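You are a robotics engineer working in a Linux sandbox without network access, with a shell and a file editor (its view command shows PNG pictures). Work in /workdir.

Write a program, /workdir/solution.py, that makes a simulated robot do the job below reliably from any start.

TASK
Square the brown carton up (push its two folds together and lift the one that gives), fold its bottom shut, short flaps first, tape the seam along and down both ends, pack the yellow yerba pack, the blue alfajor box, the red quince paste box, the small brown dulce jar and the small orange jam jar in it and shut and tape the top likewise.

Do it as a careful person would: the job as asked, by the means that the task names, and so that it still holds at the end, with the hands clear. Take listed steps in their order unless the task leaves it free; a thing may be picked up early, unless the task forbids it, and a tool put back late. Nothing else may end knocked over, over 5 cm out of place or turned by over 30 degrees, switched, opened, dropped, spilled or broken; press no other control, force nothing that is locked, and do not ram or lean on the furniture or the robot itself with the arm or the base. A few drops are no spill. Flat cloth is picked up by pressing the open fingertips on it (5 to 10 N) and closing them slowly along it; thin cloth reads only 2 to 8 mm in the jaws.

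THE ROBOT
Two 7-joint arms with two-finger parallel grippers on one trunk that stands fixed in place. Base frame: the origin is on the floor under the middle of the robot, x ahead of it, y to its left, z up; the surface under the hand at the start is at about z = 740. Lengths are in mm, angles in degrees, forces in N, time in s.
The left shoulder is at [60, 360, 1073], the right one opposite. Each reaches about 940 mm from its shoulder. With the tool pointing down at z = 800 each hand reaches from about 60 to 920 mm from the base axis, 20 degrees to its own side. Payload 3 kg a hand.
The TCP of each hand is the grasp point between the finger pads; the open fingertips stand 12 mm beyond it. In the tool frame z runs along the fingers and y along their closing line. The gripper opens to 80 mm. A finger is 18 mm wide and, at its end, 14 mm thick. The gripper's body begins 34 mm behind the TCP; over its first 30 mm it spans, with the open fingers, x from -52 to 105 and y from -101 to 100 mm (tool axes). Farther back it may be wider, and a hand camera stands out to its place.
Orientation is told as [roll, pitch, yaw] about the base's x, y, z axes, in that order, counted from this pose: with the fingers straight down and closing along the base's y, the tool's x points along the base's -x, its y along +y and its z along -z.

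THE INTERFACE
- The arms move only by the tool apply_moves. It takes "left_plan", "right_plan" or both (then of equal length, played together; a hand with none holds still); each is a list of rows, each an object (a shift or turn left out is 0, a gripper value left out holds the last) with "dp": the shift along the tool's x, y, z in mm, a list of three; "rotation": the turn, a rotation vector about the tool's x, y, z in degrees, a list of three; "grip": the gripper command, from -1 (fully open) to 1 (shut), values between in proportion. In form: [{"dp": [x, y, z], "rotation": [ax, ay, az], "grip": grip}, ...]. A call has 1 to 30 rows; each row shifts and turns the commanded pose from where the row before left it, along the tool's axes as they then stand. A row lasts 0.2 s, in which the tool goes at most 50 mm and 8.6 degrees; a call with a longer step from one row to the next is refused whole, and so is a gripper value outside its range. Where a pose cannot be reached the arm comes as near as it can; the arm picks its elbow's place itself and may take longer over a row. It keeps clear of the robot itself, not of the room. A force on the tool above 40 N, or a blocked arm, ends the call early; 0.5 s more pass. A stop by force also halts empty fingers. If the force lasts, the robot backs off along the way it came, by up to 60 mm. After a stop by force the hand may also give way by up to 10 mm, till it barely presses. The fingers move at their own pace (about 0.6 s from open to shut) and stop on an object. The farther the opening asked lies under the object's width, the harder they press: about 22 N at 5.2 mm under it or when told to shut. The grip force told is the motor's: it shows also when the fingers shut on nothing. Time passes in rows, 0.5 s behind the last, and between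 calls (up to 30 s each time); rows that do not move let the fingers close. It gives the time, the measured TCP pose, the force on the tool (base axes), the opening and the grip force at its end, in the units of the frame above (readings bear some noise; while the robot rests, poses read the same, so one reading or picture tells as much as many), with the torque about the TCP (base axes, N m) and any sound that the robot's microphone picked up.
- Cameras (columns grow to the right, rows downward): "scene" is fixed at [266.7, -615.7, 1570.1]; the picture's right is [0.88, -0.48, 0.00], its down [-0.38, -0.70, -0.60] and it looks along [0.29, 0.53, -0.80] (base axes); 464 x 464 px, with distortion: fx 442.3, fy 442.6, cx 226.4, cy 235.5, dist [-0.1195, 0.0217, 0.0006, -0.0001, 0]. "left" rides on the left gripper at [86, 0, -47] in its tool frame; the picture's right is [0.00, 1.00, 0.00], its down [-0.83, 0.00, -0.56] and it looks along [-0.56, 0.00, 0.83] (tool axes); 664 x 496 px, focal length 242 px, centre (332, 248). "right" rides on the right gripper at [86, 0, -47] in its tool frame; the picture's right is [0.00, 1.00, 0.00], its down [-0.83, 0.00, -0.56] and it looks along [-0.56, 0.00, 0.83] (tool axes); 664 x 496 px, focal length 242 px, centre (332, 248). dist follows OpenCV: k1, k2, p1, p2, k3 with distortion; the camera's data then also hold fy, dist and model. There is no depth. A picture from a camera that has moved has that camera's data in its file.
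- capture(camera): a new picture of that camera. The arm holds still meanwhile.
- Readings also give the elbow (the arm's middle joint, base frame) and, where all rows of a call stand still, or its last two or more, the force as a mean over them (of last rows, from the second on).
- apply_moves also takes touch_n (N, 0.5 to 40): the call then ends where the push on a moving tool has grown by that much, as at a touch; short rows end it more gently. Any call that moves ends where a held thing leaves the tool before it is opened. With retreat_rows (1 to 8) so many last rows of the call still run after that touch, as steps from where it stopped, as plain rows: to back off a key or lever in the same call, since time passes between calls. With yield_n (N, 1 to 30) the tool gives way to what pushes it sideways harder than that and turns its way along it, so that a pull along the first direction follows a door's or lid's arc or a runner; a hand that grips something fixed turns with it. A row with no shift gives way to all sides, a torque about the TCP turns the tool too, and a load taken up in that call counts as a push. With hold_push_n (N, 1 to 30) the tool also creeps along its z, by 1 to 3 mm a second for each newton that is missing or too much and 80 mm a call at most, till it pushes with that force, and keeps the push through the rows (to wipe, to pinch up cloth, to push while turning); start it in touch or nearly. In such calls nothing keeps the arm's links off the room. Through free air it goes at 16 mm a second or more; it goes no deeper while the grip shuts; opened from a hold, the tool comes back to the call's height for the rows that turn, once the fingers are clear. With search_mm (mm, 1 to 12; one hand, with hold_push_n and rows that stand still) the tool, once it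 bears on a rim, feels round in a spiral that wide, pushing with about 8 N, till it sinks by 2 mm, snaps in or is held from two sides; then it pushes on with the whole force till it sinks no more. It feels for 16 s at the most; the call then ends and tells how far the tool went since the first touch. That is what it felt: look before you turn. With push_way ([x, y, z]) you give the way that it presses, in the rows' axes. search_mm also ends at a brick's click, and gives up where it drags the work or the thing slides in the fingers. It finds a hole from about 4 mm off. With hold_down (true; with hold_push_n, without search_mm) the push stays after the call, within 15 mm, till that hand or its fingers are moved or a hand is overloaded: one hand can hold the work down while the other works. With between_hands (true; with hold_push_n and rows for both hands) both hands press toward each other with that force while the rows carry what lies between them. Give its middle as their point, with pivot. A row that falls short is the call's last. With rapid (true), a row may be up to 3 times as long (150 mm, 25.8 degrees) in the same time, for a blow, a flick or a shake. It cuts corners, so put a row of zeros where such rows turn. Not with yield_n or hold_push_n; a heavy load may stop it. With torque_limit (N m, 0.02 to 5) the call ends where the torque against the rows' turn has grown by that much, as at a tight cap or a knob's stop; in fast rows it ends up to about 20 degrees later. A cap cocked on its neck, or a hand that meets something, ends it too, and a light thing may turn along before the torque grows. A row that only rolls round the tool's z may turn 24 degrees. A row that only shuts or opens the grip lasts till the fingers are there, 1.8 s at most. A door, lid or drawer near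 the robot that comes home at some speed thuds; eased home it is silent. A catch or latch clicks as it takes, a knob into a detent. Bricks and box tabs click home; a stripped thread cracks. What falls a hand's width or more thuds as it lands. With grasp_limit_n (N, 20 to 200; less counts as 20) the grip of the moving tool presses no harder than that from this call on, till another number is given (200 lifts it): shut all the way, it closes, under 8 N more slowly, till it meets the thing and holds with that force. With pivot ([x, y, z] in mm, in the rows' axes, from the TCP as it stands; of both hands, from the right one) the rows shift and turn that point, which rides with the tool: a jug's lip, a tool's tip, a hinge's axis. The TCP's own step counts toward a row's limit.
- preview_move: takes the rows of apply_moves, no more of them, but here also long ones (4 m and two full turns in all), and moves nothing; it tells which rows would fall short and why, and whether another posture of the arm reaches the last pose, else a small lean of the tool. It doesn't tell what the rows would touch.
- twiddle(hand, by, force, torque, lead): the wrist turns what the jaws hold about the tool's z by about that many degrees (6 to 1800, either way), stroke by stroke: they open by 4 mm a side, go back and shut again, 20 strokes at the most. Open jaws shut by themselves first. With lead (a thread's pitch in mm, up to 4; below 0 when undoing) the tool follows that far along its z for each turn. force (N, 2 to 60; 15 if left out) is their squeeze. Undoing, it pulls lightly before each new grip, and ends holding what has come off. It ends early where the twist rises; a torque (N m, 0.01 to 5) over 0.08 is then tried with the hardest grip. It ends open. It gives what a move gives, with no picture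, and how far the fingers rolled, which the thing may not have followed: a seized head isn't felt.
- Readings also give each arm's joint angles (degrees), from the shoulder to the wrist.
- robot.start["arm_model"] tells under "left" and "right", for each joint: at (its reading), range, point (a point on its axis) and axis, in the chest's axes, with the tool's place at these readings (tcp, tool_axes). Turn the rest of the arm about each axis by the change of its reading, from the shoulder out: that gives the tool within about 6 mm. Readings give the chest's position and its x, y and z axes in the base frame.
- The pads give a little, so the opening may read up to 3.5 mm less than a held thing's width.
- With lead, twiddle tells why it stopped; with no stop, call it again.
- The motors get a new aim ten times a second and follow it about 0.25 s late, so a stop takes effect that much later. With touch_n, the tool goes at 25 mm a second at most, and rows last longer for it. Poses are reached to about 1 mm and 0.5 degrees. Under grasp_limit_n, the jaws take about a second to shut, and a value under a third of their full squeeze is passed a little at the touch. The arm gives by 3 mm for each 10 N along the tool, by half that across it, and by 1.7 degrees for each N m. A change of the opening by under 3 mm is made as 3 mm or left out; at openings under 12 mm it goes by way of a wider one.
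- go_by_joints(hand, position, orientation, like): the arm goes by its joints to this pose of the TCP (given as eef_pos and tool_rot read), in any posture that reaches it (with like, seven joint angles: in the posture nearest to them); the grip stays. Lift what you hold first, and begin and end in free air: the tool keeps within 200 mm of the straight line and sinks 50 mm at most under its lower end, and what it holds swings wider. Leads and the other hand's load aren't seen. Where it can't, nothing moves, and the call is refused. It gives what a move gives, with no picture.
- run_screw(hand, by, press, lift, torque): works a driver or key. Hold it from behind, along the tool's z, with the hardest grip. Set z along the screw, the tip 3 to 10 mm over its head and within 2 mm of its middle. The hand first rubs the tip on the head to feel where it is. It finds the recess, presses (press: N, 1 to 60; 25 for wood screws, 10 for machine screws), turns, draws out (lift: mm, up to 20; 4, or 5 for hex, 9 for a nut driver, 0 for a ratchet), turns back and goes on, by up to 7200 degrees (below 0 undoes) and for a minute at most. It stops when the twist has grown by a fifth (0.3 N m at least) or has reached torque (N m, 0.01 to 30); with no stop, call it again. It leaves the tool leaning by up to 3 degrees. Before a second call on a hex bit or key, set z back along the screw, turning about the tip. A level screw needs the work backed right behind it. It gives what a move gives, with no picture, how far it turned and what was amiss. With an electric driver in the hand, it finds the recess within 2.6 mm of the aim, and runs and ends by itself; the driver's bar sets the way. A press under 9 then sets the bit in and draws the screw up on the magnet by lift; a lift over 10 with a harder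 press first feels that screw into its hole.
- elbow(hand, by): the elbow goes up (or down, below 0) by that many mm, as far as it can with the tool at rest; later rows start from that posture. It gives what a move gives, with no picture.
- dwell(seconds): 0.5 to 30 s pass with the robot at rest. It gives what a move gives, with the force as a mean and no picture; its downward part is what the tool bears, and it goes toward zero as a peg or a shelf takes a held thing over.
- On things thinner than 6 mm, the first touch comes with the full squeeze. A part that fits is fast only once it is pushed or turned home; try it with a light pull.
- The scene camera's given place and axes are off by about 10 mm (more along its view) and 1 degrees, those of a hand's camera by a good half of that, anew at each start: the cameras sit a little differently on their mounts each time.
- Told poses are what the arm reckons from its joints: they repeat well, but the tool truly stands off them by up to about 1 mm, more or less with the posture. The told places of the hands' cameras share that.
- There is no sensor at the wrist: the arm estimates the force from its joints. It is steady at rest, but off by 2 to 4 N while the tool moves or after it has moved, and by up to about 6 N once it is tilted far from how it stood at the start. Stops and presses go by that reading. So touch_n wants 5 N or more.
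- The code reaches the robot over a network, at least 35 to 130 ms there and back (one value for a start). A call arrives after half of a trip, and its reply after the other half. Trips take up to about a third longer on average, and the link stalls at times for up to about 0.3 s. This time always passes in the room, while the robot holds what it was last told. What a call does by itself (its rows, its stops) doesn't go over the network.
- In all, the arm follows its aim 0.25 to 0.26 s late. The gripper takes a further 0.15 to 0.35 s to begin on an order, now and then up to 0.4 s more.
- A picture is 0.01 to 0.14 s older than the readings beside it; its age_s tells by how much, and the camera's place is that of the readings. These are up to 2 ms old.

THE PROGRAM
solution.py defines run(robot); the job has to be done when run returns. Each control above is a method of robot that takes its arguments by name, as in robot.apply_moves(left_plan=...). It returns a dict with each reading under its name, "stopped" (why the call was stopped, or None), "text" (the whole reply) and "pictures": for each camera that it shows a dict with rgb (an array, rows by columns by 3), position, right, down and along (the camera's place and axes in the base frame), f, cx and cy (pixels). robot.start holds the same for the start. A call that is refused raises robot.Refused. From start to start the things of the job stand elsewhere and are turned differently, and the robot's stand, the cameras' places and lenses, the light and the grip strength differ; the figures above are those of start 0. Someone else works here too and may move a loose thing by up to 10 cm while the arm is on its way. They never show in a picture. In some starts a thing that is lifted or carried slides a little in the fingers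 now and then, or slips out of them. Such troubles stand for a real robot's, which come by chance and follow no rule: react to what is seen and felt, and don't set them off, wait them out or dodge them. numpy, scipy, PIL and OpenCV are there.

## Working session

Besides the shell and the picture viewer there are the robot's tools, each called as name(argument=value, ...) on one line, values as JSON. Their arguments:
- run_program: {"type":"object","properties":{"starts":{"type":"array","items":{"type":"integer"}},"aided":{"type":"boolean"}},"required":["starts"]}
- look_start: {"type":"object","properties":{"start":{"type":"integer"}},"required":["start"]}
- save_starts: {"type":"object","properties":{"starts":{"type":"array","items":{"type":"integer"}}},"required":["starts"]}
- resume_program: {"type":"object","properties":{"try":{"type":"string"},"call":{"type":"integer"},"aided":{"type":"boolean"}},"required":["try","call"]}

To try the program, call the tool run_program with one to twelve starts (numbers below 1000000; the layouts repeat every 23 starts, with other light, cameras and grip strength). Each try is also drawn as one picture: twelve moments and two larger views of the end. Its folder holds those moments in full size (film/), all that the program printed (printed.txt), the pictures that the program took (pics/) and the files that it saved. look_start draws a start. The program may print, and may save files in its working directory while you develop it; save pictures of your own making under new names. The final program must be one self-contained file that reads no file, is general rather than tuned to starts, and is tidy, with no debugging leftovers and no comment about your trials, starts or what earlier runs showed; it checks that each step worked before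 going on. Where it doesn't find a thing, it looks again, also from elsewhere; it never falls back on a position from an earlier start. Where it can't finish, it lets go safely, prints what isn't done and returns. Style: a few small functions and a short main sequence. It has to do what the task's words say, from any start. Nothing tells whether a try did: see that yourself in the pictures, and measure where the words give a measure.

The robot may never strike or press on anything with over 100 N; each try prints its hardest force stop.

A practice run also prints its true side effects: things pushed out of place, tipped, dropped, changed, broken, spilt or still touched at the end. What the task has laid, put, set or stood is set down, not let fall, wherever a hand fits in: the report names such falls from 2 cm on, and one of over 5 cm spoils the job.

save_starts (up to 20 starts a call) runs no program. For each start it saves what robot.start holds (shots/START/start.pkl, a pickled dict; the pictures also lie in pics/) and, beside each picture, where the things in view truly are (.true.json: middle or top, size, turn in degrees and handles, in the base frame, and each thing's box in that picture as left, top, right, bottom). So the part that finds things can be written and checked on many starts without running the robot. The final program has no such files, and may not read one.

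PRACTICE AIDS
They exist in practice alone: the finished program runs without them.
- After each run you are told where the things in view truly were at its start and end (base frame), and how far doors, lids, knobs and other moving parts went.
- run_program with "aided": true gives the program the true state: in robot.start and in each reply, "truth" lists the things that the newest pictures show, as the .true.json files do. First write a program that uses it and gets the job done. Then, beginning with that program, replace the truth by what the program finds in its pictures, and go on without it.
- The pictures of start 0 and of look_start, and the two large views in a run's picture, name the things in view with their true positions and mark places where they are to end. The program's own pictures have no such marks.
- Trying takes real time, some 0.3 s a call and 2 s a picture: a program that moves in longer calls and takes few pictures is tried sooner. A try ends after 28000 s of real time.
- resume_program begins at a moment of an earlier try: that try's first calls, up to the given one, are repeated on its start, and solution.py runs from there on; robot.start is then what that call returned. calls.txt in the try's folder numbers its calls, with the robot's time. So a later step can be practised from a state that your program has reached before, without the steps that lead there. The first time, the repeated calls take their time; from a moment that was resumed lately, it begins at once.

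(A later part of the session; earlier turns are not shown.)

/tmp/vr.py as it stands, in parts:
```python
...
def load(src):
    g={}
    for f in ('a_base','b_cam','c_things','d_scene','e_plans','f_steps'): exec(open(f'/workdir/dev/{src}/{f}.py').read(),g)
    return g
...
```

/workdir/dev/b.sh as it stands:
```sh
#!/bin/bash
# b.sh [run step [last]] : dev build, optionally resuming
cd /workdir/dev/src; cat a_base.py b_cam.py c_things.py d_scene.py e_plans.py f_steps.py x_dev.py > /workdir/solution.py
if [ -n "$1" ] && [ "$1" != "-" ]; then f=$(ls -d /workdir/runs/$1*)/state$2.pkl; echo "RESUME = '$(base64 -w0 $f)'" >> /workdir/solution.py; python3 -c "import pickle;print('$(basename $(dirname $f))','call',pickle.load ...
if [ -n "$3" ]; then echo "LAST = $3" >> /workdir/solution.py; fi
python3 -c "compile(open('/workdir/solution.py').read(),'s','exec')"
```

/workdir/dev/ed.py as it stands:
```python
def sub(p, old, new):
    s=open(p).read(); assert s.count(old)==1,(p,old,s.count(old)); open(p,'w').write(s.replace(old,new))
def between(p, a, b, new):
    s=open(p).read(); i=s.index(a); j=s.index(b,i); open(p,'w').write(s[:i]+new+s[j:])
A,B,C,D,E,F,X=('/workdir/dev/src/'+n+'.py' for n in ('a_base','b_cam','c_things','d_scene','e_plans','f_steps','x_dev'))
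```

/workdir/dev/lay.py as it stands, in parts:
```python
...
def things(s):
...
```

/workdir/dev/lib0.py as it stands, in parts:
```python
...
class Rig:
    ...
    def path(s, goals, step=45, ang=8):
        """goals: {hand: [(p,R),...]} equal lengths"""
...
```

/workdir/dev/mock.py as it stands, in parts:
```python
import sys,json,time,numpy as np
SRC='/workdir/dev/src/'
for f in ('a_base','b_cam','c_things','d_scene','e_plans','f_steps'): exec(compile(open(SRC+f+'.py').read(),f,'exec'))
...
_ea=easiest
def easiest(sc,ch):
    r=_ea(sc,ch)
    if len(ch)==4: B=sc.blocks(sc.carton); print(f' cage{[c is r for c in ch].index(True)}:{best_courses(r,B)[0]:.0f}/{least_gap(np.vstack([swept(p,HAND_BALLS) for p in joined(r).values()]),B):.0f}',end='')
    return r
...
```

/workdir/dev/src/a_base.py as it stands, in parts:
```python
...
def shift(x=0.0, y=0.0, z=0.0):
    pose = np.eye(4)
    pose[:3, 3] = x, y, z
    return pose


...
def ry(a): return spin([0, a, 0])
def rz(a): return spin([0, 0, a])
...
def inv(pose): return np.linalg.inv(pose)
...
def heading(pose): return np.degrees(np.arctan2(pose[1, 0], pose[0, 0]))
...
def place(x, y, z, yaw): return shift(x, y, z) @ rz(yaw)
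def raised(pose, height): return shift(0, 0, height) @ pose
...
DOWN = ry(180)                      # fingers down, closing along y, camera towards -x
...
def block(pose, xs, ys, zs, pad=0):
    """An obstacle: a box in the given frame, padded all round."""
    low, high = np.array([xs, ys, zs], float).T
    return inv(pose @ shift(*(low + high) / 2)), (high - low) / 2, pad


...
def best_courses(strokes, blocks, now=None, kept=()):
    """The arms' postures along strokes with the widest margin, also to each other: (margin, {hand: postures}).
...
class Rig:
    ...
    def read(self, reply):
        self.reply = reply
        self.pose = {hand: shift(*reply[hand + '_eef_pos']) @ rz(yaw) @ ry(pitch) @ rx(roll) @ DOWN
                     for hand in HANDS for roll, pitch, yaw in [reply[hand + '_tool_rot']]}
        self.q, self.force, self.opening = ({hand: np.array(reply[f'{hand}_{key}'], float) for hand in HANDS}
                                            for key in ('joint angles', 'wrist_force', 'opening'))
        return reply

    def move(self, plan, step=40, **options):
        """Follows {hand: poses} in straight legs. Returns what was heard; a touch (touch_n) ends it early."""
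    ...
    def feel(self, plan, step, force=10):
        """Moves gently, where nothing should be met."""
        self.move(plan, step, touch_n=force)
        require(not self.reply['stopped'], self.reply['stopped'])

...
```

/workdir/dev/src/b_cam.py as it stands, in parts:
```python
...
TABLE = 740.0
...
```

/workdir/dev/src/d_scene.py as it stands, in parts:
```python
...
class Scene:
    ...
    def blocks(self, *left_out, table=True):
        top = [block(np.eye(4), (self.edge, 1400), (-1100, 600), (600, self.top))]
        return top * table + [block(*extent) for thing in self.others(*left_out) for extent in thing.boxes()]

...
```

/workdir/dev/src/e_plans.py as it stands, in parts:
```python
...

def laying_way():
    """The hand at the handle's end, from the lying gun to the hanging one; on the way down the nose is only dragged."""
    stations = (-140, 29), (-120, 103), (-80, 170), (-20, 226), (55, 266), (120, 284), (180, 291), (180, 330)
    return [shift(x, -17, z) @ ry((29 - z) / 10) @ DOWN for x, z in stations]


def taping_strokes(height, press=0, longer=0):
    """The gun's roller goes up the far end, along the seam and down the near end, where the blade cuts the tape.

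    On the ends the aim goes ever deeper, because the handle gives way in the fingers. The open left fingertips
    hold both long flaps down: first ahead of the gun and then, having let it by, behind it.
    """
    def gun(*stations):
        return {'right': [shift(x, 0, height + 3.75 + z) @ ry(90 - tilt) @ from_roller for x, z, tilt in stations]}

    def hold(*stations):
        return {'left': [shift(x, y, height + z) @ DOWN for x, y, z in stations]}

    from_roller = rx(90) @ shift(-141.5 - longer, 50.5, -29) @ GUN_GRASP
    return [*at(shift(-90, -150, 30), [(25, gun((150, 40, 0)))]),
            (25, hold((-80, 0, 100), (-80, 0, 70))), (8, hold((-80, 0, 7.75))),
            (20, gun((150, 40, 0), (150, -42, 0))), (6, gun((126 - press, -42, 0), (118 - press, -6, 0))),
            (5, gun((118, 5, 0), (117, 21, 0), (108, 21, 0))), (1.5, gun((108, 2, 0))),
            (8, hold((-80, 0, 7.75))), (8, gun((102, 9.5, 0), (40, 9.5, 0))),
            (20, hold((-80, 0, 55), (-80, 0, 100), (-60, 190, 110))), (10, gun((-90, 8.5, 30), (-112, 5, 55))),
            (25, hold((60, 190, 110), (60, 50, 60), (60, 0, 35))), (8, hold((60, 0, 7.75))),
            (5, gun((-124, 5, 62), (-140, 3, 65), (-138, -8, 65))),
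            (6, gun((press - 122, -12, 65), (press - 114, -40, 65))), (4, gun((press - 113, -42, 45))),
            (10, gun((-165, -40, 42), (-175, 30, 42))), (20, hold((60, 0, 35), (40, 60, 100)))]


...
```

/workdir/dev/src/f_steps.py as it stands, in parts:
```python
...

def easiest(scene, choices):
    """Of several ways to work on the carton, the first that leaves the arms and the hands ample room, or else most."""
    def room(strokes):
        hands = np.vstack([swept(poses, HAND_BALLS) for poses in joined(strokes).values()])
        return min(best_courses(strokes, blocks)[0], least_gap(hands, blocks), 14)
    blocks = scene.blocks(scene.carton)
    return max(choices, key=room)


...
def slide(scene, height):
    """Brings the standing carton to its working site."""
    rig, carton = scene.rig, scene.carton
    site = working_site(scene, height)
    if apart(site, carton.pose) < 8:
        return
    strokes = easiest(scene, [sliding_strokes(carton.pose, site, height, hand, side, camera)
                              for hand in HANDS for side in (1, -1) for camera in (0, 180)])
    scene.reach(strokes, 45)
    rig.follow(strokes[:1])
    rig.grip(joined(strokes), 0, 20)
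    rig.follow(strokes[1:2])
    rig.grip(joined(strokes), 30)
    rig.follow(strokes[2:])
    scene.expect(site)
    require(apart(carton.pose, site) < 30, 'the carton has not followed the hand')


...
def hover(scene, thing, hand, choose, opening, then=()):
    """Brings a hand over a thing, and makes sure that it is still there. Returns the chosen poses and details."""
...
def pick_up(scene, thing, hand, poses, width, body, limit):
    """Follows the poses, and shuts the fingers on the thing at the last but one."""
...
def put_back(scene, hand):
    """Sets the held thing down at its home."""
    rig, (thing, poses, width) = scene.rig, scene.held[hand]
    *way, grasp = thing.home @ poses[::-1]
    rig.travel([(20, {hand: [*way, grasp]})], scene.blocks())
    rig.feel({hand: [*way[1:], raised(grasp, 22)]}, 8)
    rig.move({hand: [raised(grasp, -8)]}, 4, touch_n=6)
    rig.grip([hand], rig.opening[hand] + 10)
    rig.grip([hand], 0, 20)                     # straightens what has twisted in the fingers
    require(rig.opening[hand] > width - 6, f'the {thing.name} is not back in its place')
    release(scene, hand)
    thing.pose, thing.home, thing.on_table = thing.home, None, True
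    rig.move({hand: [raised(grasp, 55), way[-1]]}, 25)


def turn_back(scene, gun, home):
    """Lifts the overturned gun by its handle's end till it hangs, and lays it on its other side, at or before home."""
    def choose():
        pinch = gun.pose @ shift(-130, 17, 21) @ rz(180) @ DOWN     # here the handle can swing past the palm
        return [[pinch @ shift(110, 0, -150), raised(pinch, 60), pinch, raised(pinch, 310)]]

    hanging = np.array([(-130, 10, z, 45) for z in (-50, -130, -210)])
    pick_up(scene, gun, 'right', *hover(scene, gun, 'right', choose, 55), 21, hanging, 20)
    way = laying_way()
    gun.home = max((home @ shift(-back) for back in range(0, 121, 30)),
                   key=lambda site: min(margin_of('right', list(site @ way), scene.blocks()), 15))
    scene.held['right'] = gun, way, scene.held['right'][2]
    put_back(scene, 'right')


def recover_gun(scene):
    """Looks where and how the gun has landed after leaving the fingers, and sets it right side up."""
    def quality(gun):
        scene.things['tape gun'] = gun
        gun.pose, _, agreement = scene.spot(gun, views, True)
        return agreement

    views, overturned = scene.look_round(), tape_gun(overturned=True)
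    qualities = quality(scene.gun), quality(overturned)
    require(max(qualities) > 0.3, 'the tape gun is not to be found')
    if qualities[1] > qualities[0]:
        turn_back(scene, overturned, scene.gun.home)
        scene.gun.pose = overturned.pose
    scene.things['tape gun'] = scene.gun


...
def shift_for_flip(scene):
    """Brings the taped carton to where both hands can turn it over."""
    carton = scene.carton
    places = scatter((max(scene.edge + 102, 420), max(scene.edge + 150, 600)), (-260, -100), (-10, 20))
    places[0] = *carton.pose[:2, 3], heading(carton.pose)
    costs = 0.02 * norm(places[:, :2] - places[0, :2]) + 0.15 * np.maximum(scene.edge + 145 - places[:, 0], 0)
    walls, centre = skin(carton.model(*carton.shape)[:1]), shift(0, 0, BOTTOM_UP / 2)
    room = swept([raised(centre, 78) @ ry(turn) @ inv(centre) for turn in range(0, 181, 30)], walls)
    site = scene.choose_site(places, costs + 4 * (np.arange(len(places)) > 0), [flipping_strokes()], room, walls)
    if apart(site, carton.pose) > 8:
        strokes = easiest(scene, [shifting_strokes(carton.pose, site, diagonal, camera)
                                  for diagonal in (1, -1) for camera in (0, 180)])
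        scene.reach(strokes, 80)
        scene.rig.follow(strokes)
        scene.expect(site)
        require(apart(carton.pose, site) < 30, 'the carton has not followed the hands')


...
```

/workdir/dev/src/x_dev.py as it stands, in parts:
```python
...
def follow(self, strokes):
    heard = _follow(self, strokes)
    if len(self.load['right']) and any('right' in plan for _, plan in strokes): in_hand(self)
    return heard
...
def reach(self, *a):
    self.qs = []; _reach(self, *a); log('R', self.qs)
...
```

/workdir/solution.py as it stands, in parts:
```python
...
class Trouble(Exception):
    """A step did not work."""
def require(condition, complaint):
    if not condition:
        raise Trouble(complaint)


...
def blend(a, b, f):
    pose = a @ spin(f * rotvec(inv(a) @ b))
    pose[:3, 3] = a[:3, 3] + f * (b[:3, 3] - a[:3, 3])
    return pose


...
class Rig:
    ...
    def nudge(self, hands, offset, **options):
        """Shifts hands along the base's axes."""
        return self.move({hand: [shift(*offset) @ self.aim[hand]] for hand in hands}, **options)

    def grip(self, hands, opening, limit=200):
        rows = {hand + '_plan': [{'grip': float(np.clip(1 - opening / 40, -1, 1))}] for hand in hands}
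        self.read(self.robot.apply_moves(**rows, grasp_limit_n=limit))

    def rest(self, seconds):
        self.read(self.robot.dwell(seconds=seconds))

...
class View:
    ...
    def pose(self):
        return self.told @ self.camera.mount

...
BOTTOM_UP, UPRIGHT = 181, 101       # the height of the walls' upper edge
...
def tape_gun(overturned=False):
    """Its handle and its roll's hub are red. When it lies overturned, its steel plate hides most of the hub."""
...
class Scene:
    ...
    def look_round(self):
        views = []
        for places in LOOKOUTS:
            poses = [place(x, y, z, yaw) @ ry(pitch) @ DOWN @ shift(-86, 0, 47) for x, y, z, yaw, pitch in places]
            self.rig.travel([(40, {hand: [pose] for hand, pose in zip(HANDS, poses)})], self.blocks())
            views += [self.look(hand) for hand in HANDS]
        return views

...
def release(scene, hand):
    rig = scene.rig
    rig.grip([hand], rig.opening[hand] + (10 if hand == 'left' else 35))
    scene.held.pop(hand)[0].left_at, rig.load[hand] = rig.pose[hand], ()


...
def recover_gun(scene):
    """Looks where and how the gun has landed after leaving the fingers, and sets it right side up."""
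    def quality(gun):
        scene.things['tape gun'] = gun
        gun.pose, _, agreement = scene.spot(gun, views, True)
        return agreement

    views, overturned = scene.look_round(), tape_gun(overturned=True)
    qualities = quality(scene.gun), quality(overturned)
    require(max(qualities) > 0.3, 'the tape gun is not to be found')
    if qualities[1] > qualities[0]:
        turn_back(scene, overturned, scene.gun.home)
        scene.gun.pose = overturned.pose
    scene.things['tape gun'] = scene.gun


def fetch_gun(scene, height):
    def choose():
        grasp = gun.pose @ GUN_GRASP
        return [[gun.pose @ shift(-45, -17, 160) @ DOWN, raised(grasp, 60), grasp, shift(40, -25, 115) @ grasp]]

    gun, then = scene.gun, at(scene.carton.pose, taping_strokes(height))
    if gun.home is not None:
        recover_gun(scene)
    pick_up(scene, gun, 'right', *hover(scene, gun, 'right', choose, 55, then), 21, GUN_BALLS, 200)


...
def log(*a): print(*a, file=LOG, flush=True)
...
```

run_program(starts=[4,17,18,21], aided=true)

```text
start 4: the program ran to its end; ended at 268 s after 168 calls; force stops 0; side effects: none; picture: runs/100_start4/film.png
truly, at the start (base frame, mm): brown carton middle [619.0, -287.0, 742.0], turned -66.0 degrees; yellow yerba pack middle [812.0, 95.0, 775.0], turned 155.0 degrees; brown carton inside top [578.0, -305.0, 823.0], turned -66.0 degrees; blue alfajor box middle [773.0, 12.0, 771.0], turned 155.0 degrees; red quince paste box middle [869.0, 218.0, 767.0], turned 155.0 degrees; small brown dulce jar middle [891.0, 141.0, 779.0], turned 155.0 degrees; small orange jam jar middle [796.0, 185.0, 779.0], turned 155.0 degrees; brown carton left wall middle [603.0, -251.0, 748.0], turned to 2.0 degrees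 (shut 90.0, open 0.0); brown carton left bottom flap middle [523.0, -286.0, 748.0], turned to 0.0 degrees (shut 90.0, open 0.0); dessert plate middle [540.0, 828.0, 875.0], turned 0.0 degrees; brown carton front bottom flap middle [535.0, -324.0, 742.0], turned to 0.0 degrees (shut 90.0, open 0.0); alfajor middle [570.0, 828.0, 889.0], turned 0.0 degrees; brown carton left top flap middle [683.0, -216.0, 748.0], turned to 0.0 degrees (shut 90.0, open 0.0); brown carton front top flap middle [703.0, -251.0, 742.0], turned to 0.0 degrees (shut 90.0, open 0.0); brown carton back wall middle [683.0, -434.0, 751.0], turned to 178.0 degrees (shut 90.0, open 0.0); brown carton back bottom flap middle [599.0, -470.0, 751.0], turned to 0.0 degrees (shut 90.0, open 0.0)
truly, at the end (base frame, mm): brown carton middle [619.0, -287.0, 742.0], turned -66.0 degrees; yellow yerba pack middle [812.0, 95.0, 775.0], turned 155.0 degrees; brown carton inside top [578.0, -305.0, 823.0], turned -66.0 degrees; blue alfajor box middle [773.0, 12.0, 771.0], turned 155.0 degrees; red quince paste box middle [869.0, 218.0, 767.0], turned 155.0 degrees; small brown dulce jar middle [891.0, 141.0, 779.0], turned 155.0 degrees; small orange jam jar middle [796.0, 185.0, 779.0], turned 155.0 degrees; red tape gun middle [731.0, -637.0, 769.0], turned 24.0 degrees; brown carton right bottom flap middle [619.0, -506.0, 745.0], turned to -0.0 degrees (shut 90.0, open 0.0); brown carton right wall middle [699.0, -471.0, 745.0], turned to 2.0 degrees (shut 90.0, open 0.0); brown carton back bottom flap middle [599.0, -470.0, 751.0], turned to 0.0 degrees (shut 90.0, open 0.0); brown carton back wall middle [683.0, -434.0, 751.0], turned to 178.0 degrees (shut 90.0, open 0.0); brown carton back top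 flap middle [767.0, -397.0, 751.0], turned to 0.0 degrees (shut 90.0, open 0.0); brown carton front bottom flap middle [535.0, -324.0, 742.0], turned to 0.0 degrees (shut 90.0, open 0.0)
truly, parts that move: brown carton left wall turns from 90 (shut) to 0 (open) degrees: 2 at the start, 2 to 2 on the way, 2 at the end; brown carton left bottom flap turns from 90 (shut) to 0 (open) degrees: 0 at the start, 0 to 0 on the way, 0 at the end; brown carton front bottom flap turns from 90 (shut) to 0 (open) degrees: 0 at the start, 0 to 0 on the way, 0 at the end; brown carton left top flap turns from 90 (shut) to 0 (open) degrees: 0 at the start, 0 to 0 on the way, 0 at the end; brown carton front top flap turns from 90 (shut) to 0 (open) degrees: 0 at the start, 0 to 0 on the way, 0 at the end; brown carton back wall turns from 90 (shut) to 0 (open) degrees: 178 at the start, 178 to 178 on the way, 178 at the end; brown carton back bottom flap turns from 90 (shut) to 0 (open) degrees: 0 at the start, 0 to 0 on the way, 0 at the end; brown carton back top flap turns from 90 (shut) to 0 (open) degrees: 0 at the start, 0 to 0 on the way, 0 at the end
home [ 731.9 -639.9] 23.542360171676417 {'name': 'red tape gun', 'centre': [731.0, -637.0, 769.0], 'size': [307.0, 125.0, 58.0], 'yaw': 24.0, 'tilt': 0, 'foot_top_z': [740.0, 798.0], 'handles': [[653.0, -691.0, 769.0]]}

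start 17: the program ran to its end; ended at 81 s after 62 calls; force stops 0; side effects: none; picture: runs/100_start17/film.png
truly, at the start (base frame, mm): brown carton middle [474.0, -175.0, 742.0], turned -94.0 degrees; yellow yerba pack middle [486.0, 148.0, 775.0], turned 109.0 degrees; brown carton inside top [429.0, -172.0, 823.0], turned -94.0 degrees; blue alfajor box middle [399.0, 118.0, 771.0], turned 109.0 degrees; red quince paste box middle [614.0, 192.0, 767.0], turned 109.0 degrees; small brown dulce jar middle [574.0, 123.0, 779.0], turned 109.0 degrees; small orange jam jar middle [540.0, 222.0, 779.0], turned 109.0 degrees; carton leaflet middle [724.0, -236.0, 873.0], turned -89.0 degrees; brown carton front top flap middle [565.0, -181.0, 742.0], turned to 0.0 degrees (shut 90.0, open 0.0); brown carton left top flap middle [564.0, -141.0, 748.0], turned to 0.0 degrees (shut 90.0, open 0.0); brown carton back top flap middle [555.0, -340.0, 751.0], turned to 0.0 degrees (shut 90.0, open 0.0); brown carton left wall middle [477.0, -135.0, 748.0], turned to 2.0 degrees (shut 90.0, open 0.0); brown carton back wall middle [464.0, -335.0, 751.0], turned to 178.0 degrees (shut 90.0, open 0.0); brown carton left bottom flap middle [389.0, -129.0, 748.0], turned to 0.0 degrees (shut 90.0, open 0.0); brown carton front bottom flap middle [383.0, -169.0, 742.0], turned to 0.0 degrees (shut 90.0, open 0.0); brown carton back bottom flap middle [372.0, -329.0, 751.0], turned to 0.0 degrees (shut 90.0, open 0.0)
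truly, at the end (base frame, mm): brown carton middle [474.0, -175.0, 742.0], turned -94.0 degrees; yellow yerba pack middle [486.0, 148.0, 775.0], turned 109.0 degrees; brown carton inside top [429.0, -172.0, 823.0], turned -94.0 degrees; blue alfajor box middle [399.0, 118.0, 771.0], turned 109.0 degrees; red quince paste box middle [614.0, 192.0, 767.0], turned 109.0 degrees; small brown dulce jar middle [574.0, 123.0, 779.0], turned 109.0 degrees; small orange jam jar middle [540.0, 222.0, 779.0], turned 109.0 degrees; red tape gun middle [399.0, -552.0, 769.0], turned -16.0 degrees; brown carton right bottom flap middle [374.0, -369.0, 745.0], turned to -0.0 degrees (shut 90.0, open 0.0); brown carton back bottom flap middle [372.0, -329.0, 751.0], turned to 0.0 degrees (shut 90.0, open 0.0); brown carton right wall middle [461.0, -375.0, 745.0], turned to 2.0 degrees (shut 90.0, open 0.0); brown carton back wall middle [464.0, -335.0, 751.0], turned to 178.0 degrees (shut 90.0, open 0.0); brown carton back top flap middle [555.0, -340.0, 751.0], turned to 0.0 degrees (shut 90.0, open 0.0); green parts tray middle [499.0, 152.0, 746.0], turned 109.0 degrees; brown carton front bottom flap middle [383.0, -169.0, 742.0], turned to 0.0 degrees (shut 90.0, open 0.0); brown carton left bottom flap middle [389.0, -129.0, 748.0], turned to 0.0 degrees (shut 90.0, open 0.0)
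truly, parts that move: brown carton front top flap turns from 90 (shut) to 0 (open) degrees: 0 at the start, 0 to 0 on the way, 0 at the end; brown carton left top flap turns from 90 (shut) to 0 (open) degrees: 0 at the start, 0 to 0 on the way, 0 at the end; brown carton back top flap turns from 90 (shut) to 0 (open) degrees: 0 at the start, 0 to 0 on the way, 0 at the end; brown carton left wall turns from 90 (shut) to 0 (open) degrees: 2 at the start, 2 to 2 on the way, 2 at the end; brown carton back wall turns from 90 (shut) to 0 (open) degrees: 178 at the start, 178 to 178 on the way, 178 at the end; brown carton left bottom flap turns from 90 (shut) to 0 (open) degrees: 0 at the start, 0 to 0 on the way, 0 at the end; brown carton front bottom flap turns from 90 (shut) to 0 (open) degrees: 0 at the start, 0 to 0 on the way, 0 at the end; brown carton back bottom flap turns from 90 (shut) to 0 (open) degrees: 0 at the start, 0 to 0 on the way, 0 at the end
failed 60 Trouble('an arm fell short of its aim')

start 18: the program ran to its end; ended at 223 s after 151 calls; force stops 0; side effects: parcel gun is still touched; picture: runs/100_start18/film.png
truly, at the start (base frame, mm): brown carton middle [564.0, -245.0, 742.0], turned -81.0 degrees; yellow yerba pack middle [733.0, 24.0, 775.0], turned 90.0 degrees; brown carton inside top [519.0, -252.0, 823.0], turned -81.0 degrees; blue alfajor box middle [641.0, 24.0, 771.0], turned 90.0 degrees; red quince paste box middle [868.0, 23.0, 767.0], turned 90.0 degrees; small brown dulce jar middle [808.0, -28.0, 779.0], turned 90.0 degrees; small orange jam jar middle [808.0, 76.0, 779.0], turned 90.0 degrees; green parts tray middle [746.0, 24.0, 746.0], turned 90.0 degrees; brown carton left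 bottom flap middle [471.0, -219.0, 748.0], turned to 0.0 degrees (shut 90.0, open 0.0); brown carton front bottom flap middle [473.0, -259.0, 742.0], turned to 0.0 degrees (shut 90.0, open 0.0); brown carton left wall middle [557.0, -205.0, 748.0], turned to 2.0 degrees (shut 90.0, open 0.0); brown carton back bottom flap middle [498.0, -417.0, 751.0], turned to 0.0 degrees (shut 90.0, open 0.0); brown carton back wall middle [588.0, -403.0, 751.0], turned to 178.0 degrees (shut 90.0, open 0.0); brown carton left top flap middle [644.0, -192.0, 748.0], turned to 0.0 degrees (shut 90.0, open 0.0); brown carton front top flap middle [654.0, -231.0, 742.0], turned to 0.0 degrees (shut 90.0, open 0.0); brown carton back top flap middle [678.0, -389.0, 751.0], turned to 0.0 degrees (shut 90.0, open 0.0)
truly, at the end (base frame, mm): brown carton middle [564.0, -245.0, 742.0], turned -81.0 degrees; yellow yerba pack middle [733.0, 24.0, 775.0], turned 90.0 degrees; brown carton inside top [519.0, -252.0, 823.0], turned -81.0 degrees; blue alfajor box middle [641.0, 24.0, 771.0], turned 90.0 degrees; red quince paste box middle [868.0, 23.0, 767.0], turned 90.0 degrees; small brown dulce jar middle [808.0, -28.0, 779.0], turned 90.0 degrees; small orange jam jar middle [808.0, 76.0, 779.0], turned 90.0 degrees; red tape gun middle [719.0, -720.0, 891.0], turned -3.0 degrees; brown carton right wall middle [594.0, -443.0, 745.0], turned to 2.0 degrees (shut 90.0, open 0.0); brown carton right top flap middle [681.0, -429.0, 745.0], turned to -0.0 degrees (shut 90.0, open 0.0); brown carton back wall middle [588.0, -403.0, 751.0], turned to 178.0 degrees (shut 90.0, open 0.0); brown carton back top flap middle [678.0, -389.0, 751.0], turned to 0.0 degrees (shut 90.0, open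 0.0)
truly, parts that move: brown carton left bottom flap turns from 90 (shut) to 0 (open) degrees: 0 at the start, 0 to 0 on the way, 0 at the end; brown carton front bottom flap turns from 90 (shut) to 0 (open) degrees: 0 at the start, 0 to 0 on the way, 0 at the end; brown carton left wall turns from 90 (shut) to 0 (open) degrees: 2 at the start, 2 to 2 on the way, 2 at the end; brown carton back bottom flap turns from 90 (shut) to 0 (open) degrees: 0 at the start, 0 to 0 on the way, 0 at the end; brown carton back wall turns from 90 (shut) to 0 (open) degrees: 178 at the start, 178 to 178 on the way, 178 at the end; brown carton left top flap turns from 90 (shut) to 0 (open) degrees: 0 at the start, 0 to 0 on the way, 0 at the end; brown carton front top flap turns from 90 (shut) to 0 (open) degrees: 0 at the start, 0 to 0 on the way, 0 at the end; brown carton back top flap turns from 90 (shut) to 0 (open) degrees: 0 at the start, 0 to 0 on the way, 0 at the end
failed 149 Trouble("stopped in row 17 (right hand): the force on the tool changed by as much as was asked; the commanded pose now lies on the row's line, as far along as the tool got")

start 21: the program ran to its end; ended at 95 s after 69 calls; force stops 0; side effects: none; picture: runs/100_start21/film.png
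truly, at the start (base frame, mm): brown carton middle [669.0, -41.0, 742.0], turned -96.0 degrees; yellow yerba pack middle [826.0, 294.0, 775.0], turned 8.0 degrees; brown carton inside top [625.0, -37.0, 823.0], turned -96.0 degrees; blue alfajor box middle [813.0, 385.0, 771.0], turned 8.0 degrees; red quince paste box middle [846.0, 160.0, 767.0], turned 8.0 degrees; small brown dulce jar middle [786.0, 212.0, 779.0], turned 8.0 degrees; small orange jam jar middle [888.0, 227.0, 779.0], turned 8.0 degrees; brown carton back bottom flap middle [563.0, -191.0, 751.0], turned to 0.0 degrees (shut 90.0, open 0.0); brown carton front bottom flap middle [578.0, -32.0, 742.0], turned to 0.0 degrees (shut 90.0, open 0.0); brown carton back wall middle [654.0, -200.0, 751.0], turned to 178.0 degrees (shut 90.0, open 0.0); brown carton left bottom flap middle [586.0, 7.0, 748.0], turned to 0.0 degrees (shut 90.0, open 0.0); brown carton left wall middle [673.0, -1.0, 748.0], turned to 2.0 degrees (shut 90.0, open 0.0); brown carton back top flap middle [745.0, -209.0, 751.0], turned to 0.0 degrees (shut 90.0, open 0.0); brown carton front top flap middle [760.0, -50.0, 742.0], turned to 0.0 degrees (shut 90.0, open 0.0); brown carton left top flap middle [760.0, -9.0, 748.0], turned to 0.0 degrees (shut 90.0, open 0.0); green parts tray middle [828.0, 281.0, 746.0], turned 8.0 degrees
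truly, at the end (base frame, mm): brown carton middle [669.0, -41.0, 742.0], turned -96.0 degrees; yellow yerba pack middle [826.0, 294.0, 775.0], turned 8.0 degrees; brown carton inside top [625.0, -37.0, 823.0], turned -96.0 degrees; blue alfajor box middle [813.0, 385.0, 771.0], turned 8.0 degrees; red quince paste box middle [846.0, 160.0, 767.0], turned 8.0 degrees; small brown dulce jar middle [786.0, 212.0, 779.0], turned 8.0 degrees; small orange jam jar middle [888.0, 227.0, 779.0], turned 8.0 degrees; brown carton left bottom flap middle [586.0, 7.0, 748.0], turned to 0.0 degrees (shut 90.0, open 0.0); brown carton front bottom flap middle [578.0, -32.0, 742.0], turned to 0.0 degrees (shut 90.0, open 0.0); brown carton right top flap middle [737.0, -248.0, 745.0], turned to -0.0 degrees (shut 90.0, open 0.0); red tape gun middle [973.0, -709.0, 768.0], turned -153.0 degrees; brown carton left wall middle [673.0, -1.0, 748.0], turned to 2.0 degrees (shut 90.0, open 0.0); brown carton back top flap middle [745.0, -209.0, 751.0], turned to 0.0 degrees (shut 90.0, open 0.0); brown carton right wall middle [650.0, -240.0, 745.0], turned to 2.0 degrees (shut 90.0, open 0.0)
truly, parts that move: brown carton back bottom flap turns from 90 (shut) to 0 (open) degrees: 0 at the start, 0 to 0 on the way, 0 at the end; brown carton front bottom flap turns from 90 (shut) to 0 (open) degrees: 0 at the start, 0 to 0 on the way, 0 at the end; brown carton back wall turns from 90 (shut) to 0 (open) degrees: 178 at the start, 178 to 178 on the way, 178 at the end; brown carton left bottom flap turns from 90 (shut) to 0 (open) degrees: 0 at the start, 0 to 0 on the way, 0 at the end; brown carton left wall turns from 90 (shut) to 0 (open) degrees: 2 at the start, 2 to 2 on the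 way, 2 at the end; brown carton back top flap turns from 90 (shut) to 0 (open) degrees: 0 at the start, 0 to 0 on the way, 0 at the end; brown carton front top flap turns from 90 (shut) to 0 (open) degrees: 0 at the start, 0 to 0 on the way, 0 at the end; brown carton left top flap turns from 90 (shut) to 0 (open) degrees: 0 at the start, 0 to 0 on the way, 0 at the end
failed 67 Trouble('stopped (right hand): the held thing left the tool; the commanded pose is now the measured one')
```

```bash
cd /workdir/runs; for s in 17 21; do echo == $s; awk '/F .* tray/{p=1} p' 100_start$s/log.txt | grep -v '^  File\|^    \|^$' | cut -c1-330 | tail -17; done; echo == 18; grep '^GUN\|^F.*gun' 100_start18/log.txt; grep -v '^  File\|^    \|^$' 100_start18/log.txt | tail -14 | cut -c1-170; echo == 4;  grep '^GUN\|^F.*gun' 100_start4/log.txt
```

```text
== 17
F 50 tray [498. 153. -71.]  [0.96] err [1.  0.9] -0.2 
  51 apply [3,-31,4,147,6,54,-16] r [0,0,0] [1,1,1] 79.9 55.1 
  52 go_by right [-1,0,-1] [-1,1,1] 79.9 55.1 
  53 go_by right [-1,1,0] [0,1,1] 79.9 55.1 
  54 go_by right [-1,0,-1] [0,1,1] 79.9 55.1 
  55 go_by right [-1,1,0] [0,0,2] 79.9 55.1 
  56 go_by right [-1,0,0] [0,1,2] 79.9 55.1 
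  57 go_by right [-1,0,0] [0,0,3] 79.9 55.1 
  58 apply [-16,-11,-18,158,-6,32,-192] r [-1,0,0] [1,0,3] 79.9 55.1 
F 59 tape gun [ 398. -551.  -16.]  [0.93] err [ 1.  -1.1] -0.0 
  60 apply [11,-17,-66,174,-50,21,-170] r [0,-1,0] [1,1,0] 79.9 55.1 
TROUBLE ["right hand out of reach, approached as far as the arm can: row 19 (row 19: the arm would meet the robot's body; short by 6.0 mm and 0.0 degrees)"] [ 27. -22.   2. 140.   1.  52.  -1.] [  11.  -17.  -66.  174.  -50.   21. -170.] [[153.0, 405.0], [-6.0, 405.0]]
FAILED Traceback (most recent call last):
<run_path>.Trouble: an arm fell short of its aim
GUN 62 end [399.0, -552.0, 769.0] [[304.0, -542.0, 769.0]] -16.0 0 [740.0, 798.0]
== 21
  54 go_by right [0,1,-1] [-1,0,2] 80.1 55.1 
  55 go_by right [0,0,0] [0,0,1] 80.1 55.1 
  56 go_by right [1,0,-1] [0,0,0] 80.1 55.1 
  57 apply [-9,28,-1,105,1,47,-169] r [1,0,-1] [0,1,0] 80.1 55.1 
F 58 tape gun [ 716. -452.  -21.]  [0.71] err [-1.2 -2.6] -0.2 
  59 apply [-8,30,1,129,-1,21,-165] r [1,0,-1] [-2,1,1] 80.1 55.1 
  60 apply [-8,30,1,129,-1,21,-165] r [1,0,-1] [-2,0,1] 80.1 22.1 
  61 apply [-7,-3,1,121,0,62,-166] r [0,0,0] [0,-1,-4] 80.1 22.1 
GUN 63 hanging [630.0, -419.0, 949.0] [[597.0, -425.0, 1038.0]] -21.0 72 [794.0, 1104.0]
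SITE [ 712.8 -452.8] -31.28700385608887
  64 go_by right [0,0,0] [-1,1,-3] 80.1 22.1 
  65 go_by right [0,1,1] [-2,2,-4] 80.1 22.1 
  66 go_by right [0,0,0] [-1,1,-3] 80.1 22.1 
  67 go_by right [0,1,0] [1,0,0] 80.1 12.2 stopped (right hand): the held thing left the tool; the commanded pose is now the measured one
FAILED Traceback (most recent call last):
<run_path>.Trouble: stopped (right hand): the held thing left the tool; the commanded pose is now the measured one
GUN 69 end [973.0, -710.0, 768.0] [[1065.0, -684.0, 765.0]] -154.0 176 [732.0, 805.0]
== 18
F 50 tape gun [ 574. -716.    0.]  [0.96] err [-0.7 -1.7] -0.3 age20 
F 58 tape gun [ 573. -717.    1.]  [0.83] err [-0.4 -0.7] -0.5 
GUN 63 hanging [475.0, -720.0, 946.0] [[450.0, -737.0, 1036.0]] -1.0 74 [790.0, 1102.0]
GUN 71 top [767.0, -815.0, 930.0] [[757.0, -791.0, 1022.0]] -27.0 102 [774.0, 1087.0]
GUN 78 laid [580.0, -719.0, 767.0] [[504.0, -662.0, 761.0]] -26.0 176 [727.0, 808.0]
F 144 tape gun [ 580. -715.  -25.]  [0.67] err [ 2.  -3.5] -1.1 
FAILED n.py", line 1408, in fetch_gun
GUN 151 end [719.0, -720.0, 891.0] [[694.0, -736.0, 981.0]] -3.0 74 [734.0, 1047.0]
  139 go_by right [2,0,0] [-1,0,1] 79.9 55.1 
  140 go_by right [2,1,0] [0,-1,1] 79.9 55.1 
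  141 go_by right [3,1,0] [-1,-1,1] 79.9 55.1 
  142 go_by right [3,1,0] [0,-1,0] 79.9 55.1 
  143 apply [-36,22,3,114,-1,44,-187] r [3,1,0] [0,-1,2] 79.9 55.1 
F 144 tape gun [ 580. -715.  -25.]  [0.67] err [ 2.  -3.5] -1.1 
  145 apply [-37,28,2,135,-3,17,-188] r [3,1,0] [0,0,2] 79.9 55.1 
  146 apply [-37,28,2,135,-3,17,-187] r [2,1,1] [0,-2,1] 79.9 22.1 
  147 apply [-38,-8,3,128,1,61,-191] r [1,1,1] [0,-2,-4] 79.9 22.1 
  148 apply [-25,32,-7,83,28,42,-47] r [0,1,0] [0,-1,-4] 79.9 22.1 
  149 apply [-26,24,-8,100,27,37,-52] r [1,2,-1] [0,-1,-2] 79.9 22.1 stopped in row 17 (right hand): the force on the tool changed by as much as was asked; the commanded 
FAILED n.py", line 1408, in fetch_gun
<run_path>.Trouble: stopped in row 17 (right hand): the force on the tool changed by as much as was asked; the commanded pose now lies on the row's line, as far along as 
GUN 151 end [719.0, -720.0, 891.0] [[694.0, -736.0, 981.0]] -3.0 74 [734.0, 1047.0]
== 4
F 51 tape gun [ 732. -640.   24.]  [0.97] err [0.4 0.8] -0.5 age19 
F 58 tape gun [ 732. -639.   24.]  [0.85] err [ 0.3 -0.3] -0.7 
GUN 63 hanging [648.0, -675.0, 948.0] [[628.0, -703.0, 1037.0]] 23.0 72 [793.0, 1103.0]
GUN 66 top [911.0, -597.0, 937.0] [[888.0, -585.0, 1028.0]] 14.0 102 [781.0, 1093.0]
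GUN 73 laid [701.0, -647.0, 767.0] [[606.0, -652.0, 761.0]] 14.0 176 [726.0, 808.0]
F 138 tape gun [ 698. -646.   15.]  [0.61] err [ 2.6 -1.8] -1.0 
F 156 tape gun [ 679. -661.   24.]  [0.93] err [0.6 0.7] -0.0 
GUN 168 home [731.0, -637.0, 769.0] [[653.0, -691.0, 769.0]] 24.0 0 [740.0, 798.0]
```

```bash
cd /workdir/dev; cat > /tmp/e4.py <<'EOF'
import sys; sys.path.insert(0,'/workdir/dev')
from ed import *
between(E, 'def laying_way', 'def taping_strokes', '''def righting_strokes(start, end, camera, swing):
    """The overturned gun is pinched at its handle's end and lifted till it hangs, turned round, and laid on its plate.

    On the way down the hand leans and runs ahead, so that the gun's nose is dragged and never pushed.
    """
    stations = (180, 330), (180, 291), (120, 284), (55, 266), (-20, 226), (-80, 170), (-120, 103), (-140, 29)
    down = [end @ shift(x, -17, z) @ ry((29 - z) / 10) @ rz(camera + 180) @ DOWN for x, z in stations]
    up = [start @ shift(-130, 17, z) @ rz(camera) @ DOWN for z in (80, 21, 330)]
    view = start @ shift(-45, 17, 170) @ rz(camera) @ DOWN
    turn = (heading(end) + 180 - heading(start)) % 360 - 360 * (swing < 0)
    halfway = shift(*(down[0] - up[2])[:3, 3] / 2) @ up[2] @ rz(-turn / 2)
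    return [(40, {'right': [view, *up]}), (15, {'right': [halfway, down[0]]}), (8, {'right': down})]


''')
between(F, 'def turn_back', 'def recover_gun', '''def turn_back(scene, gun, home):
    """Turns the overturned gun back on its plate, at its home or a little nearer."""
    sites = [home @ shift(-nearer) for nearer in (120, 80, 40, 0)]
    strokes = easiest(scene, [righting_strokes(gun.pose, site, camera, swing)
                              for site in sites for camera in (0, 180) for swing in (1, -1)], gun)
    lifting, laying = inv(gun.pose) @ strokes[0][1]['right'], inv(home) @ strokes[2][1]['right'][::-1]
    poses, = hover(scene, gun, 'right', lambda: [list(gun.pose @ lifting)], 55, strokes[1:])
    pick_up(scene, gun, 'right', poses, 21, np.array([(-130, 10, z, 45) for z in (-50, -130, -210)]), 20)
    gun.home, scene.held['right'] = home, (gun, laying, scene.rig.opening['right'])
    scene.rig.follow(strokes[1:2])
    put_back(scene, 'right')


''')
sub(F, "rig.feel({hand: [*way[1:], raised(grasp, 22)]}, 8)", "rig.move({hand: way[1:]}, 8)\n    rig.feel({hand: [raised(grasp, 22)]}, 8)")
sub(F, "def easiest(scene, choices):", "def easiest(scene, choices, thing):")
sub(F, "Of several ways to work on the carton,", "Of several ways to work on a thing,")
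sub(F, "    blocks = scene.blocks(scene.carton)\n    return max(choices", "    blocks = scene.blocks(thing)\n    return max(choices")
sub(F, "for camera in (0, 180)])\n    scene.reach(strokes, 45)", "for camera in (0, 180)], carton)\n    scene.reach(strokes, 45)")
sub(F, "for diagonal in (1, -1) for camera in (0, 180)])", "for diagonal in (1, -1) for camera in (0, 180)], carton)")
sub(F, "        scene.gun.pose = overturned.pose\n", "        scene.gun.pose = scene.gun.home\n")
EOF
python3 /tmp/e4.py; sed -i 's/def easiest(sc,ch):/def easiest(sc,ch,th):/; s/r=_ea(sc,ch)/r=_ea(sc,ch,th)/; s/    if len(ch)==4: B=/    if len(ch)>=4: B=/' mock.py
cat > /tmp/t3.py <<'EOF'
import json,warnings; warnings.simplefilter('ignore')
for f in ('a_base','b_cam','c_things','d_scene','e_plans','f_steps'): exec(open('/workdir/dev/src/'+f+'.py').read())
L=json.load(open('/workdir/dev/layouts.json')); rng=np.random.default_rng(0)
for k in sorted(L,key=int):
    g=L[k]['tape gun']; home=place(g[0],g[1],TABLE,g[2]); out=[]
    for _ in range(3):
        P=place(g[0]+rng.normal(0,40),g[1]+rng.normal(0,40),TABLE,g[2]+rng.normal(0,50))
        m=[best_courses(righting_strokes(P,home@shift(-n),c,s),[block(np.eye(4), (L[k]['edge'], 1400), (-1100, 600), (600, TABLE))])[0] for n in (120,80,40,0) for c in (0,180) for s in (1,-1)]
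        out.append((int(np.argmax(np.minimum(m,14))),round(max(m))))
    print(k,out,end='; ',flush=True)
EOF
export OMP_NUM_THREADS=1; time python3 /tmp/t3.py
```

```text
0 [(12, 16), (12, 16), (12, 16)]; 1 [(0, 23), (0, 27), (0, 25)]; 2 [(0, 27), (0, 28), (0, 27)]; 3 [(0, 26), (0, 26), (0, 28)]; 4 [(1, 26), (0, -99), (1, 21)]; 5 [(0, 28), (0, 26), (0, 28)]; 6 [(0, 24), (0, 27), (0, 28)]; 7 [(1, 20), (1, 26), (1, 27)]; 8 [(2, 25), (2, 23), (4, 23)]; 9 [(1, 3), (1, 12), (9, 17)]; 10 [(0, 23), (0, 25), (0, 28)]; 11 [(0, 28), (0, 28), (0, 28)]; 12 [(8, 12), (4, 20), (4, 24)]; 13 [(0, 28), (0, 27), (0, 27)]; 14 [(1, 19), (1, 26), (1, 22)]; 15 [(8, 21), (14, 8), (8, 21)]; 16 [(0, 29), (0, 26), (0, 27)]; 17 [(15, -5), (15, -4), (0, -99)]; 18 [(0, 27), (0, 29), (0, 25)]; 19 [(0, 27), (0, 29), (0, 27)]; 20 [(0, 25), (0, 25), (0, 24)]; 21 [(0, 27), (0, 27), (0, 27)]; 22 [(1, 27), (1, 27), (1, 24)]; 
real	0m27.340s
user	0m27.139s
sys	0m0.104s
```

```bash
cd /workdir/dev; cat > /tmp/e5.py <<'EOF'
import sys; sys.path.insert(0,'/workdir/dev')
from ed import *
between(F, '    views, overturned = scene.look_round()', 'def fetch_gun', '''    for _ in range(3):
        views, overturned = scene.look_round(), tape_gun(overturned=True)
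        on_roll, on_plate = quality(overturned), quality(scene.gun)
        require(max(on_roll, on_plate) > 0.3, 'the tape gun is not to be found')
        if on_plate > on_roll:
            return
        scene.things['tape gun'] = overturned
        turn_back(scene, overturned, scene.gun.home)
    raise Trouble('the tape gun does not stay on its plate')


''')
sub(F, "for nearer in (120, 80, 40, 0)]", "for nearer in range(120, -41, -40)]")
EOF
python3 /tmp/e5.py; cat > /tmp/r3.py <<'EOF'
def show(spy, tag):
    spy.capture(camera='scene'); spy.capture(camera='right'); t = spy.T['red tape gun']; log('GUN', spy.n, tag, t['centre'], t['handles'], t['yaw'], t['tilt'], t['foot_top_z'])
IN_HAND = False
def flip_on_purpose(scene):
    gun, rig = scene.gun, scene.rig; home = gun.pose; turn = np.random.default_rng(int(home[0, 3])).uniform(-35, 15)
    strokes = easiest(scene, [righting_strokes(home @ shift(0, -34, 8), home @ rz(turn) @ shift(-n, 34), c, s) for n in range(80, -41, -40) for c in (0, 180) for s in (1, -1)], gun)
    lifting = inv(gun.pose) @ strokes[0][1]['right']
    poses, = hover(scene, gun, 'right', lambda: [list(gun.pose @ lifting)], 55, strokes[1:])
    pick_up(scene, gun, 'right', poses, 21, np.array([(-130, 10, z, 45) for z in (-50, -130, -210)]), 20)
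    rig.follow(strokes[1:]); release(scene, 'right'); rig.nudge(['right'], (0, 0, 250)); show(rig.robot, 'flipped')
_tape, _put_back, DONE = tape, put_back, set()
def tape(scene, height):
    mode = int(scene.edge / 50 + abs(scene.things['tray'].pose[1, 3]) / 20) % 2
    if height not in DONE:
        DONE.add(height)
        if mode == (height == UPRIGHT): flip_on_purpose(scene)
        else: scene.drop = True
    _tape(scene, height); show(scene.rig.robot, 'after')
def put_back(scene, hand):
    if hand == 'right' and getattr(scene, 'drop', False):
        scene.drop = False; rig = scene.rig; lift = scene.gun.home @ scene.held[hand][1][1]
        top = max(lift[2, 3], rig.aim[hand][2, 3]); a, b = raised(rig.aim[hand], top - rig.aim[hand][2, 3]), raised(lift, top - lift[2, 3])
        rig.move({hand: [a, blend(a, b, 0.6 + 0.4 * (lift[0, 3] % 1))]}, 30); rig.grip([hand], 34); rig.grip([hand], 0); rig.rest(2); show(rig.robot, 'dropped')
        raise Trouble('dropped on purpose')
    _put_back(scene, hand)
STEPS = [(n, tape if s is _tape else s, *d) for n, s, *d in STEPS]
_recover = recover_gun
def recover_gun(scene):
    scene.qs = []; _recover(scene); log('Q', scene.qs); show(scene.rig.robot, 'recovered')
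EOF
./b.sh -; cat /tmp/r3.py >> /workdir/solution.py; export OMP_NUM_THREADS=1; cat mk2.sh; timeout 560 ./mk2.sh 7 17 2>&1 | cut -c1-900
```

```text
#!/bin/bash
cd /workdir/dev; printf '%s\n' "$@" | xargs -P2 -I{} sh -c 'python3 mock.py {} 2>&1 | tr "\n" " " | sed "s/The carton is packed and taped./OK/" | sed -E "s/ [0-9]+s  / /g" | sed -E "s,\([0-9]+ -[0-9]+ -?[0-9]+\) g[0-9]+ m\[[12][0-9]\,[123][0-9]\],,g" | cut -c1-420; echo' | grep --line-buffered .
17 200  (441 -176 -18) g22 m[8,11] (441 -176 -18) g22 m[8,11]   1s cage1:30/206 J6 J6  (446 -221 18) g20 m[9] 3s cage2:16/76  (458 -130 50) g23 m[22,27,14,32,26] 1s cage0:32/141 H (-16, 8, -1) J15 J17 J17OK {} 14s 
7 446      10s cage1:21/219  (582 -211 20) g34 m[20] 1s cage0:24/122  (570 -218 27) g51 m[18,29,20,32,22] 7s cage0:33/153 H (-16, 8, -1)OK {} 27s 
```

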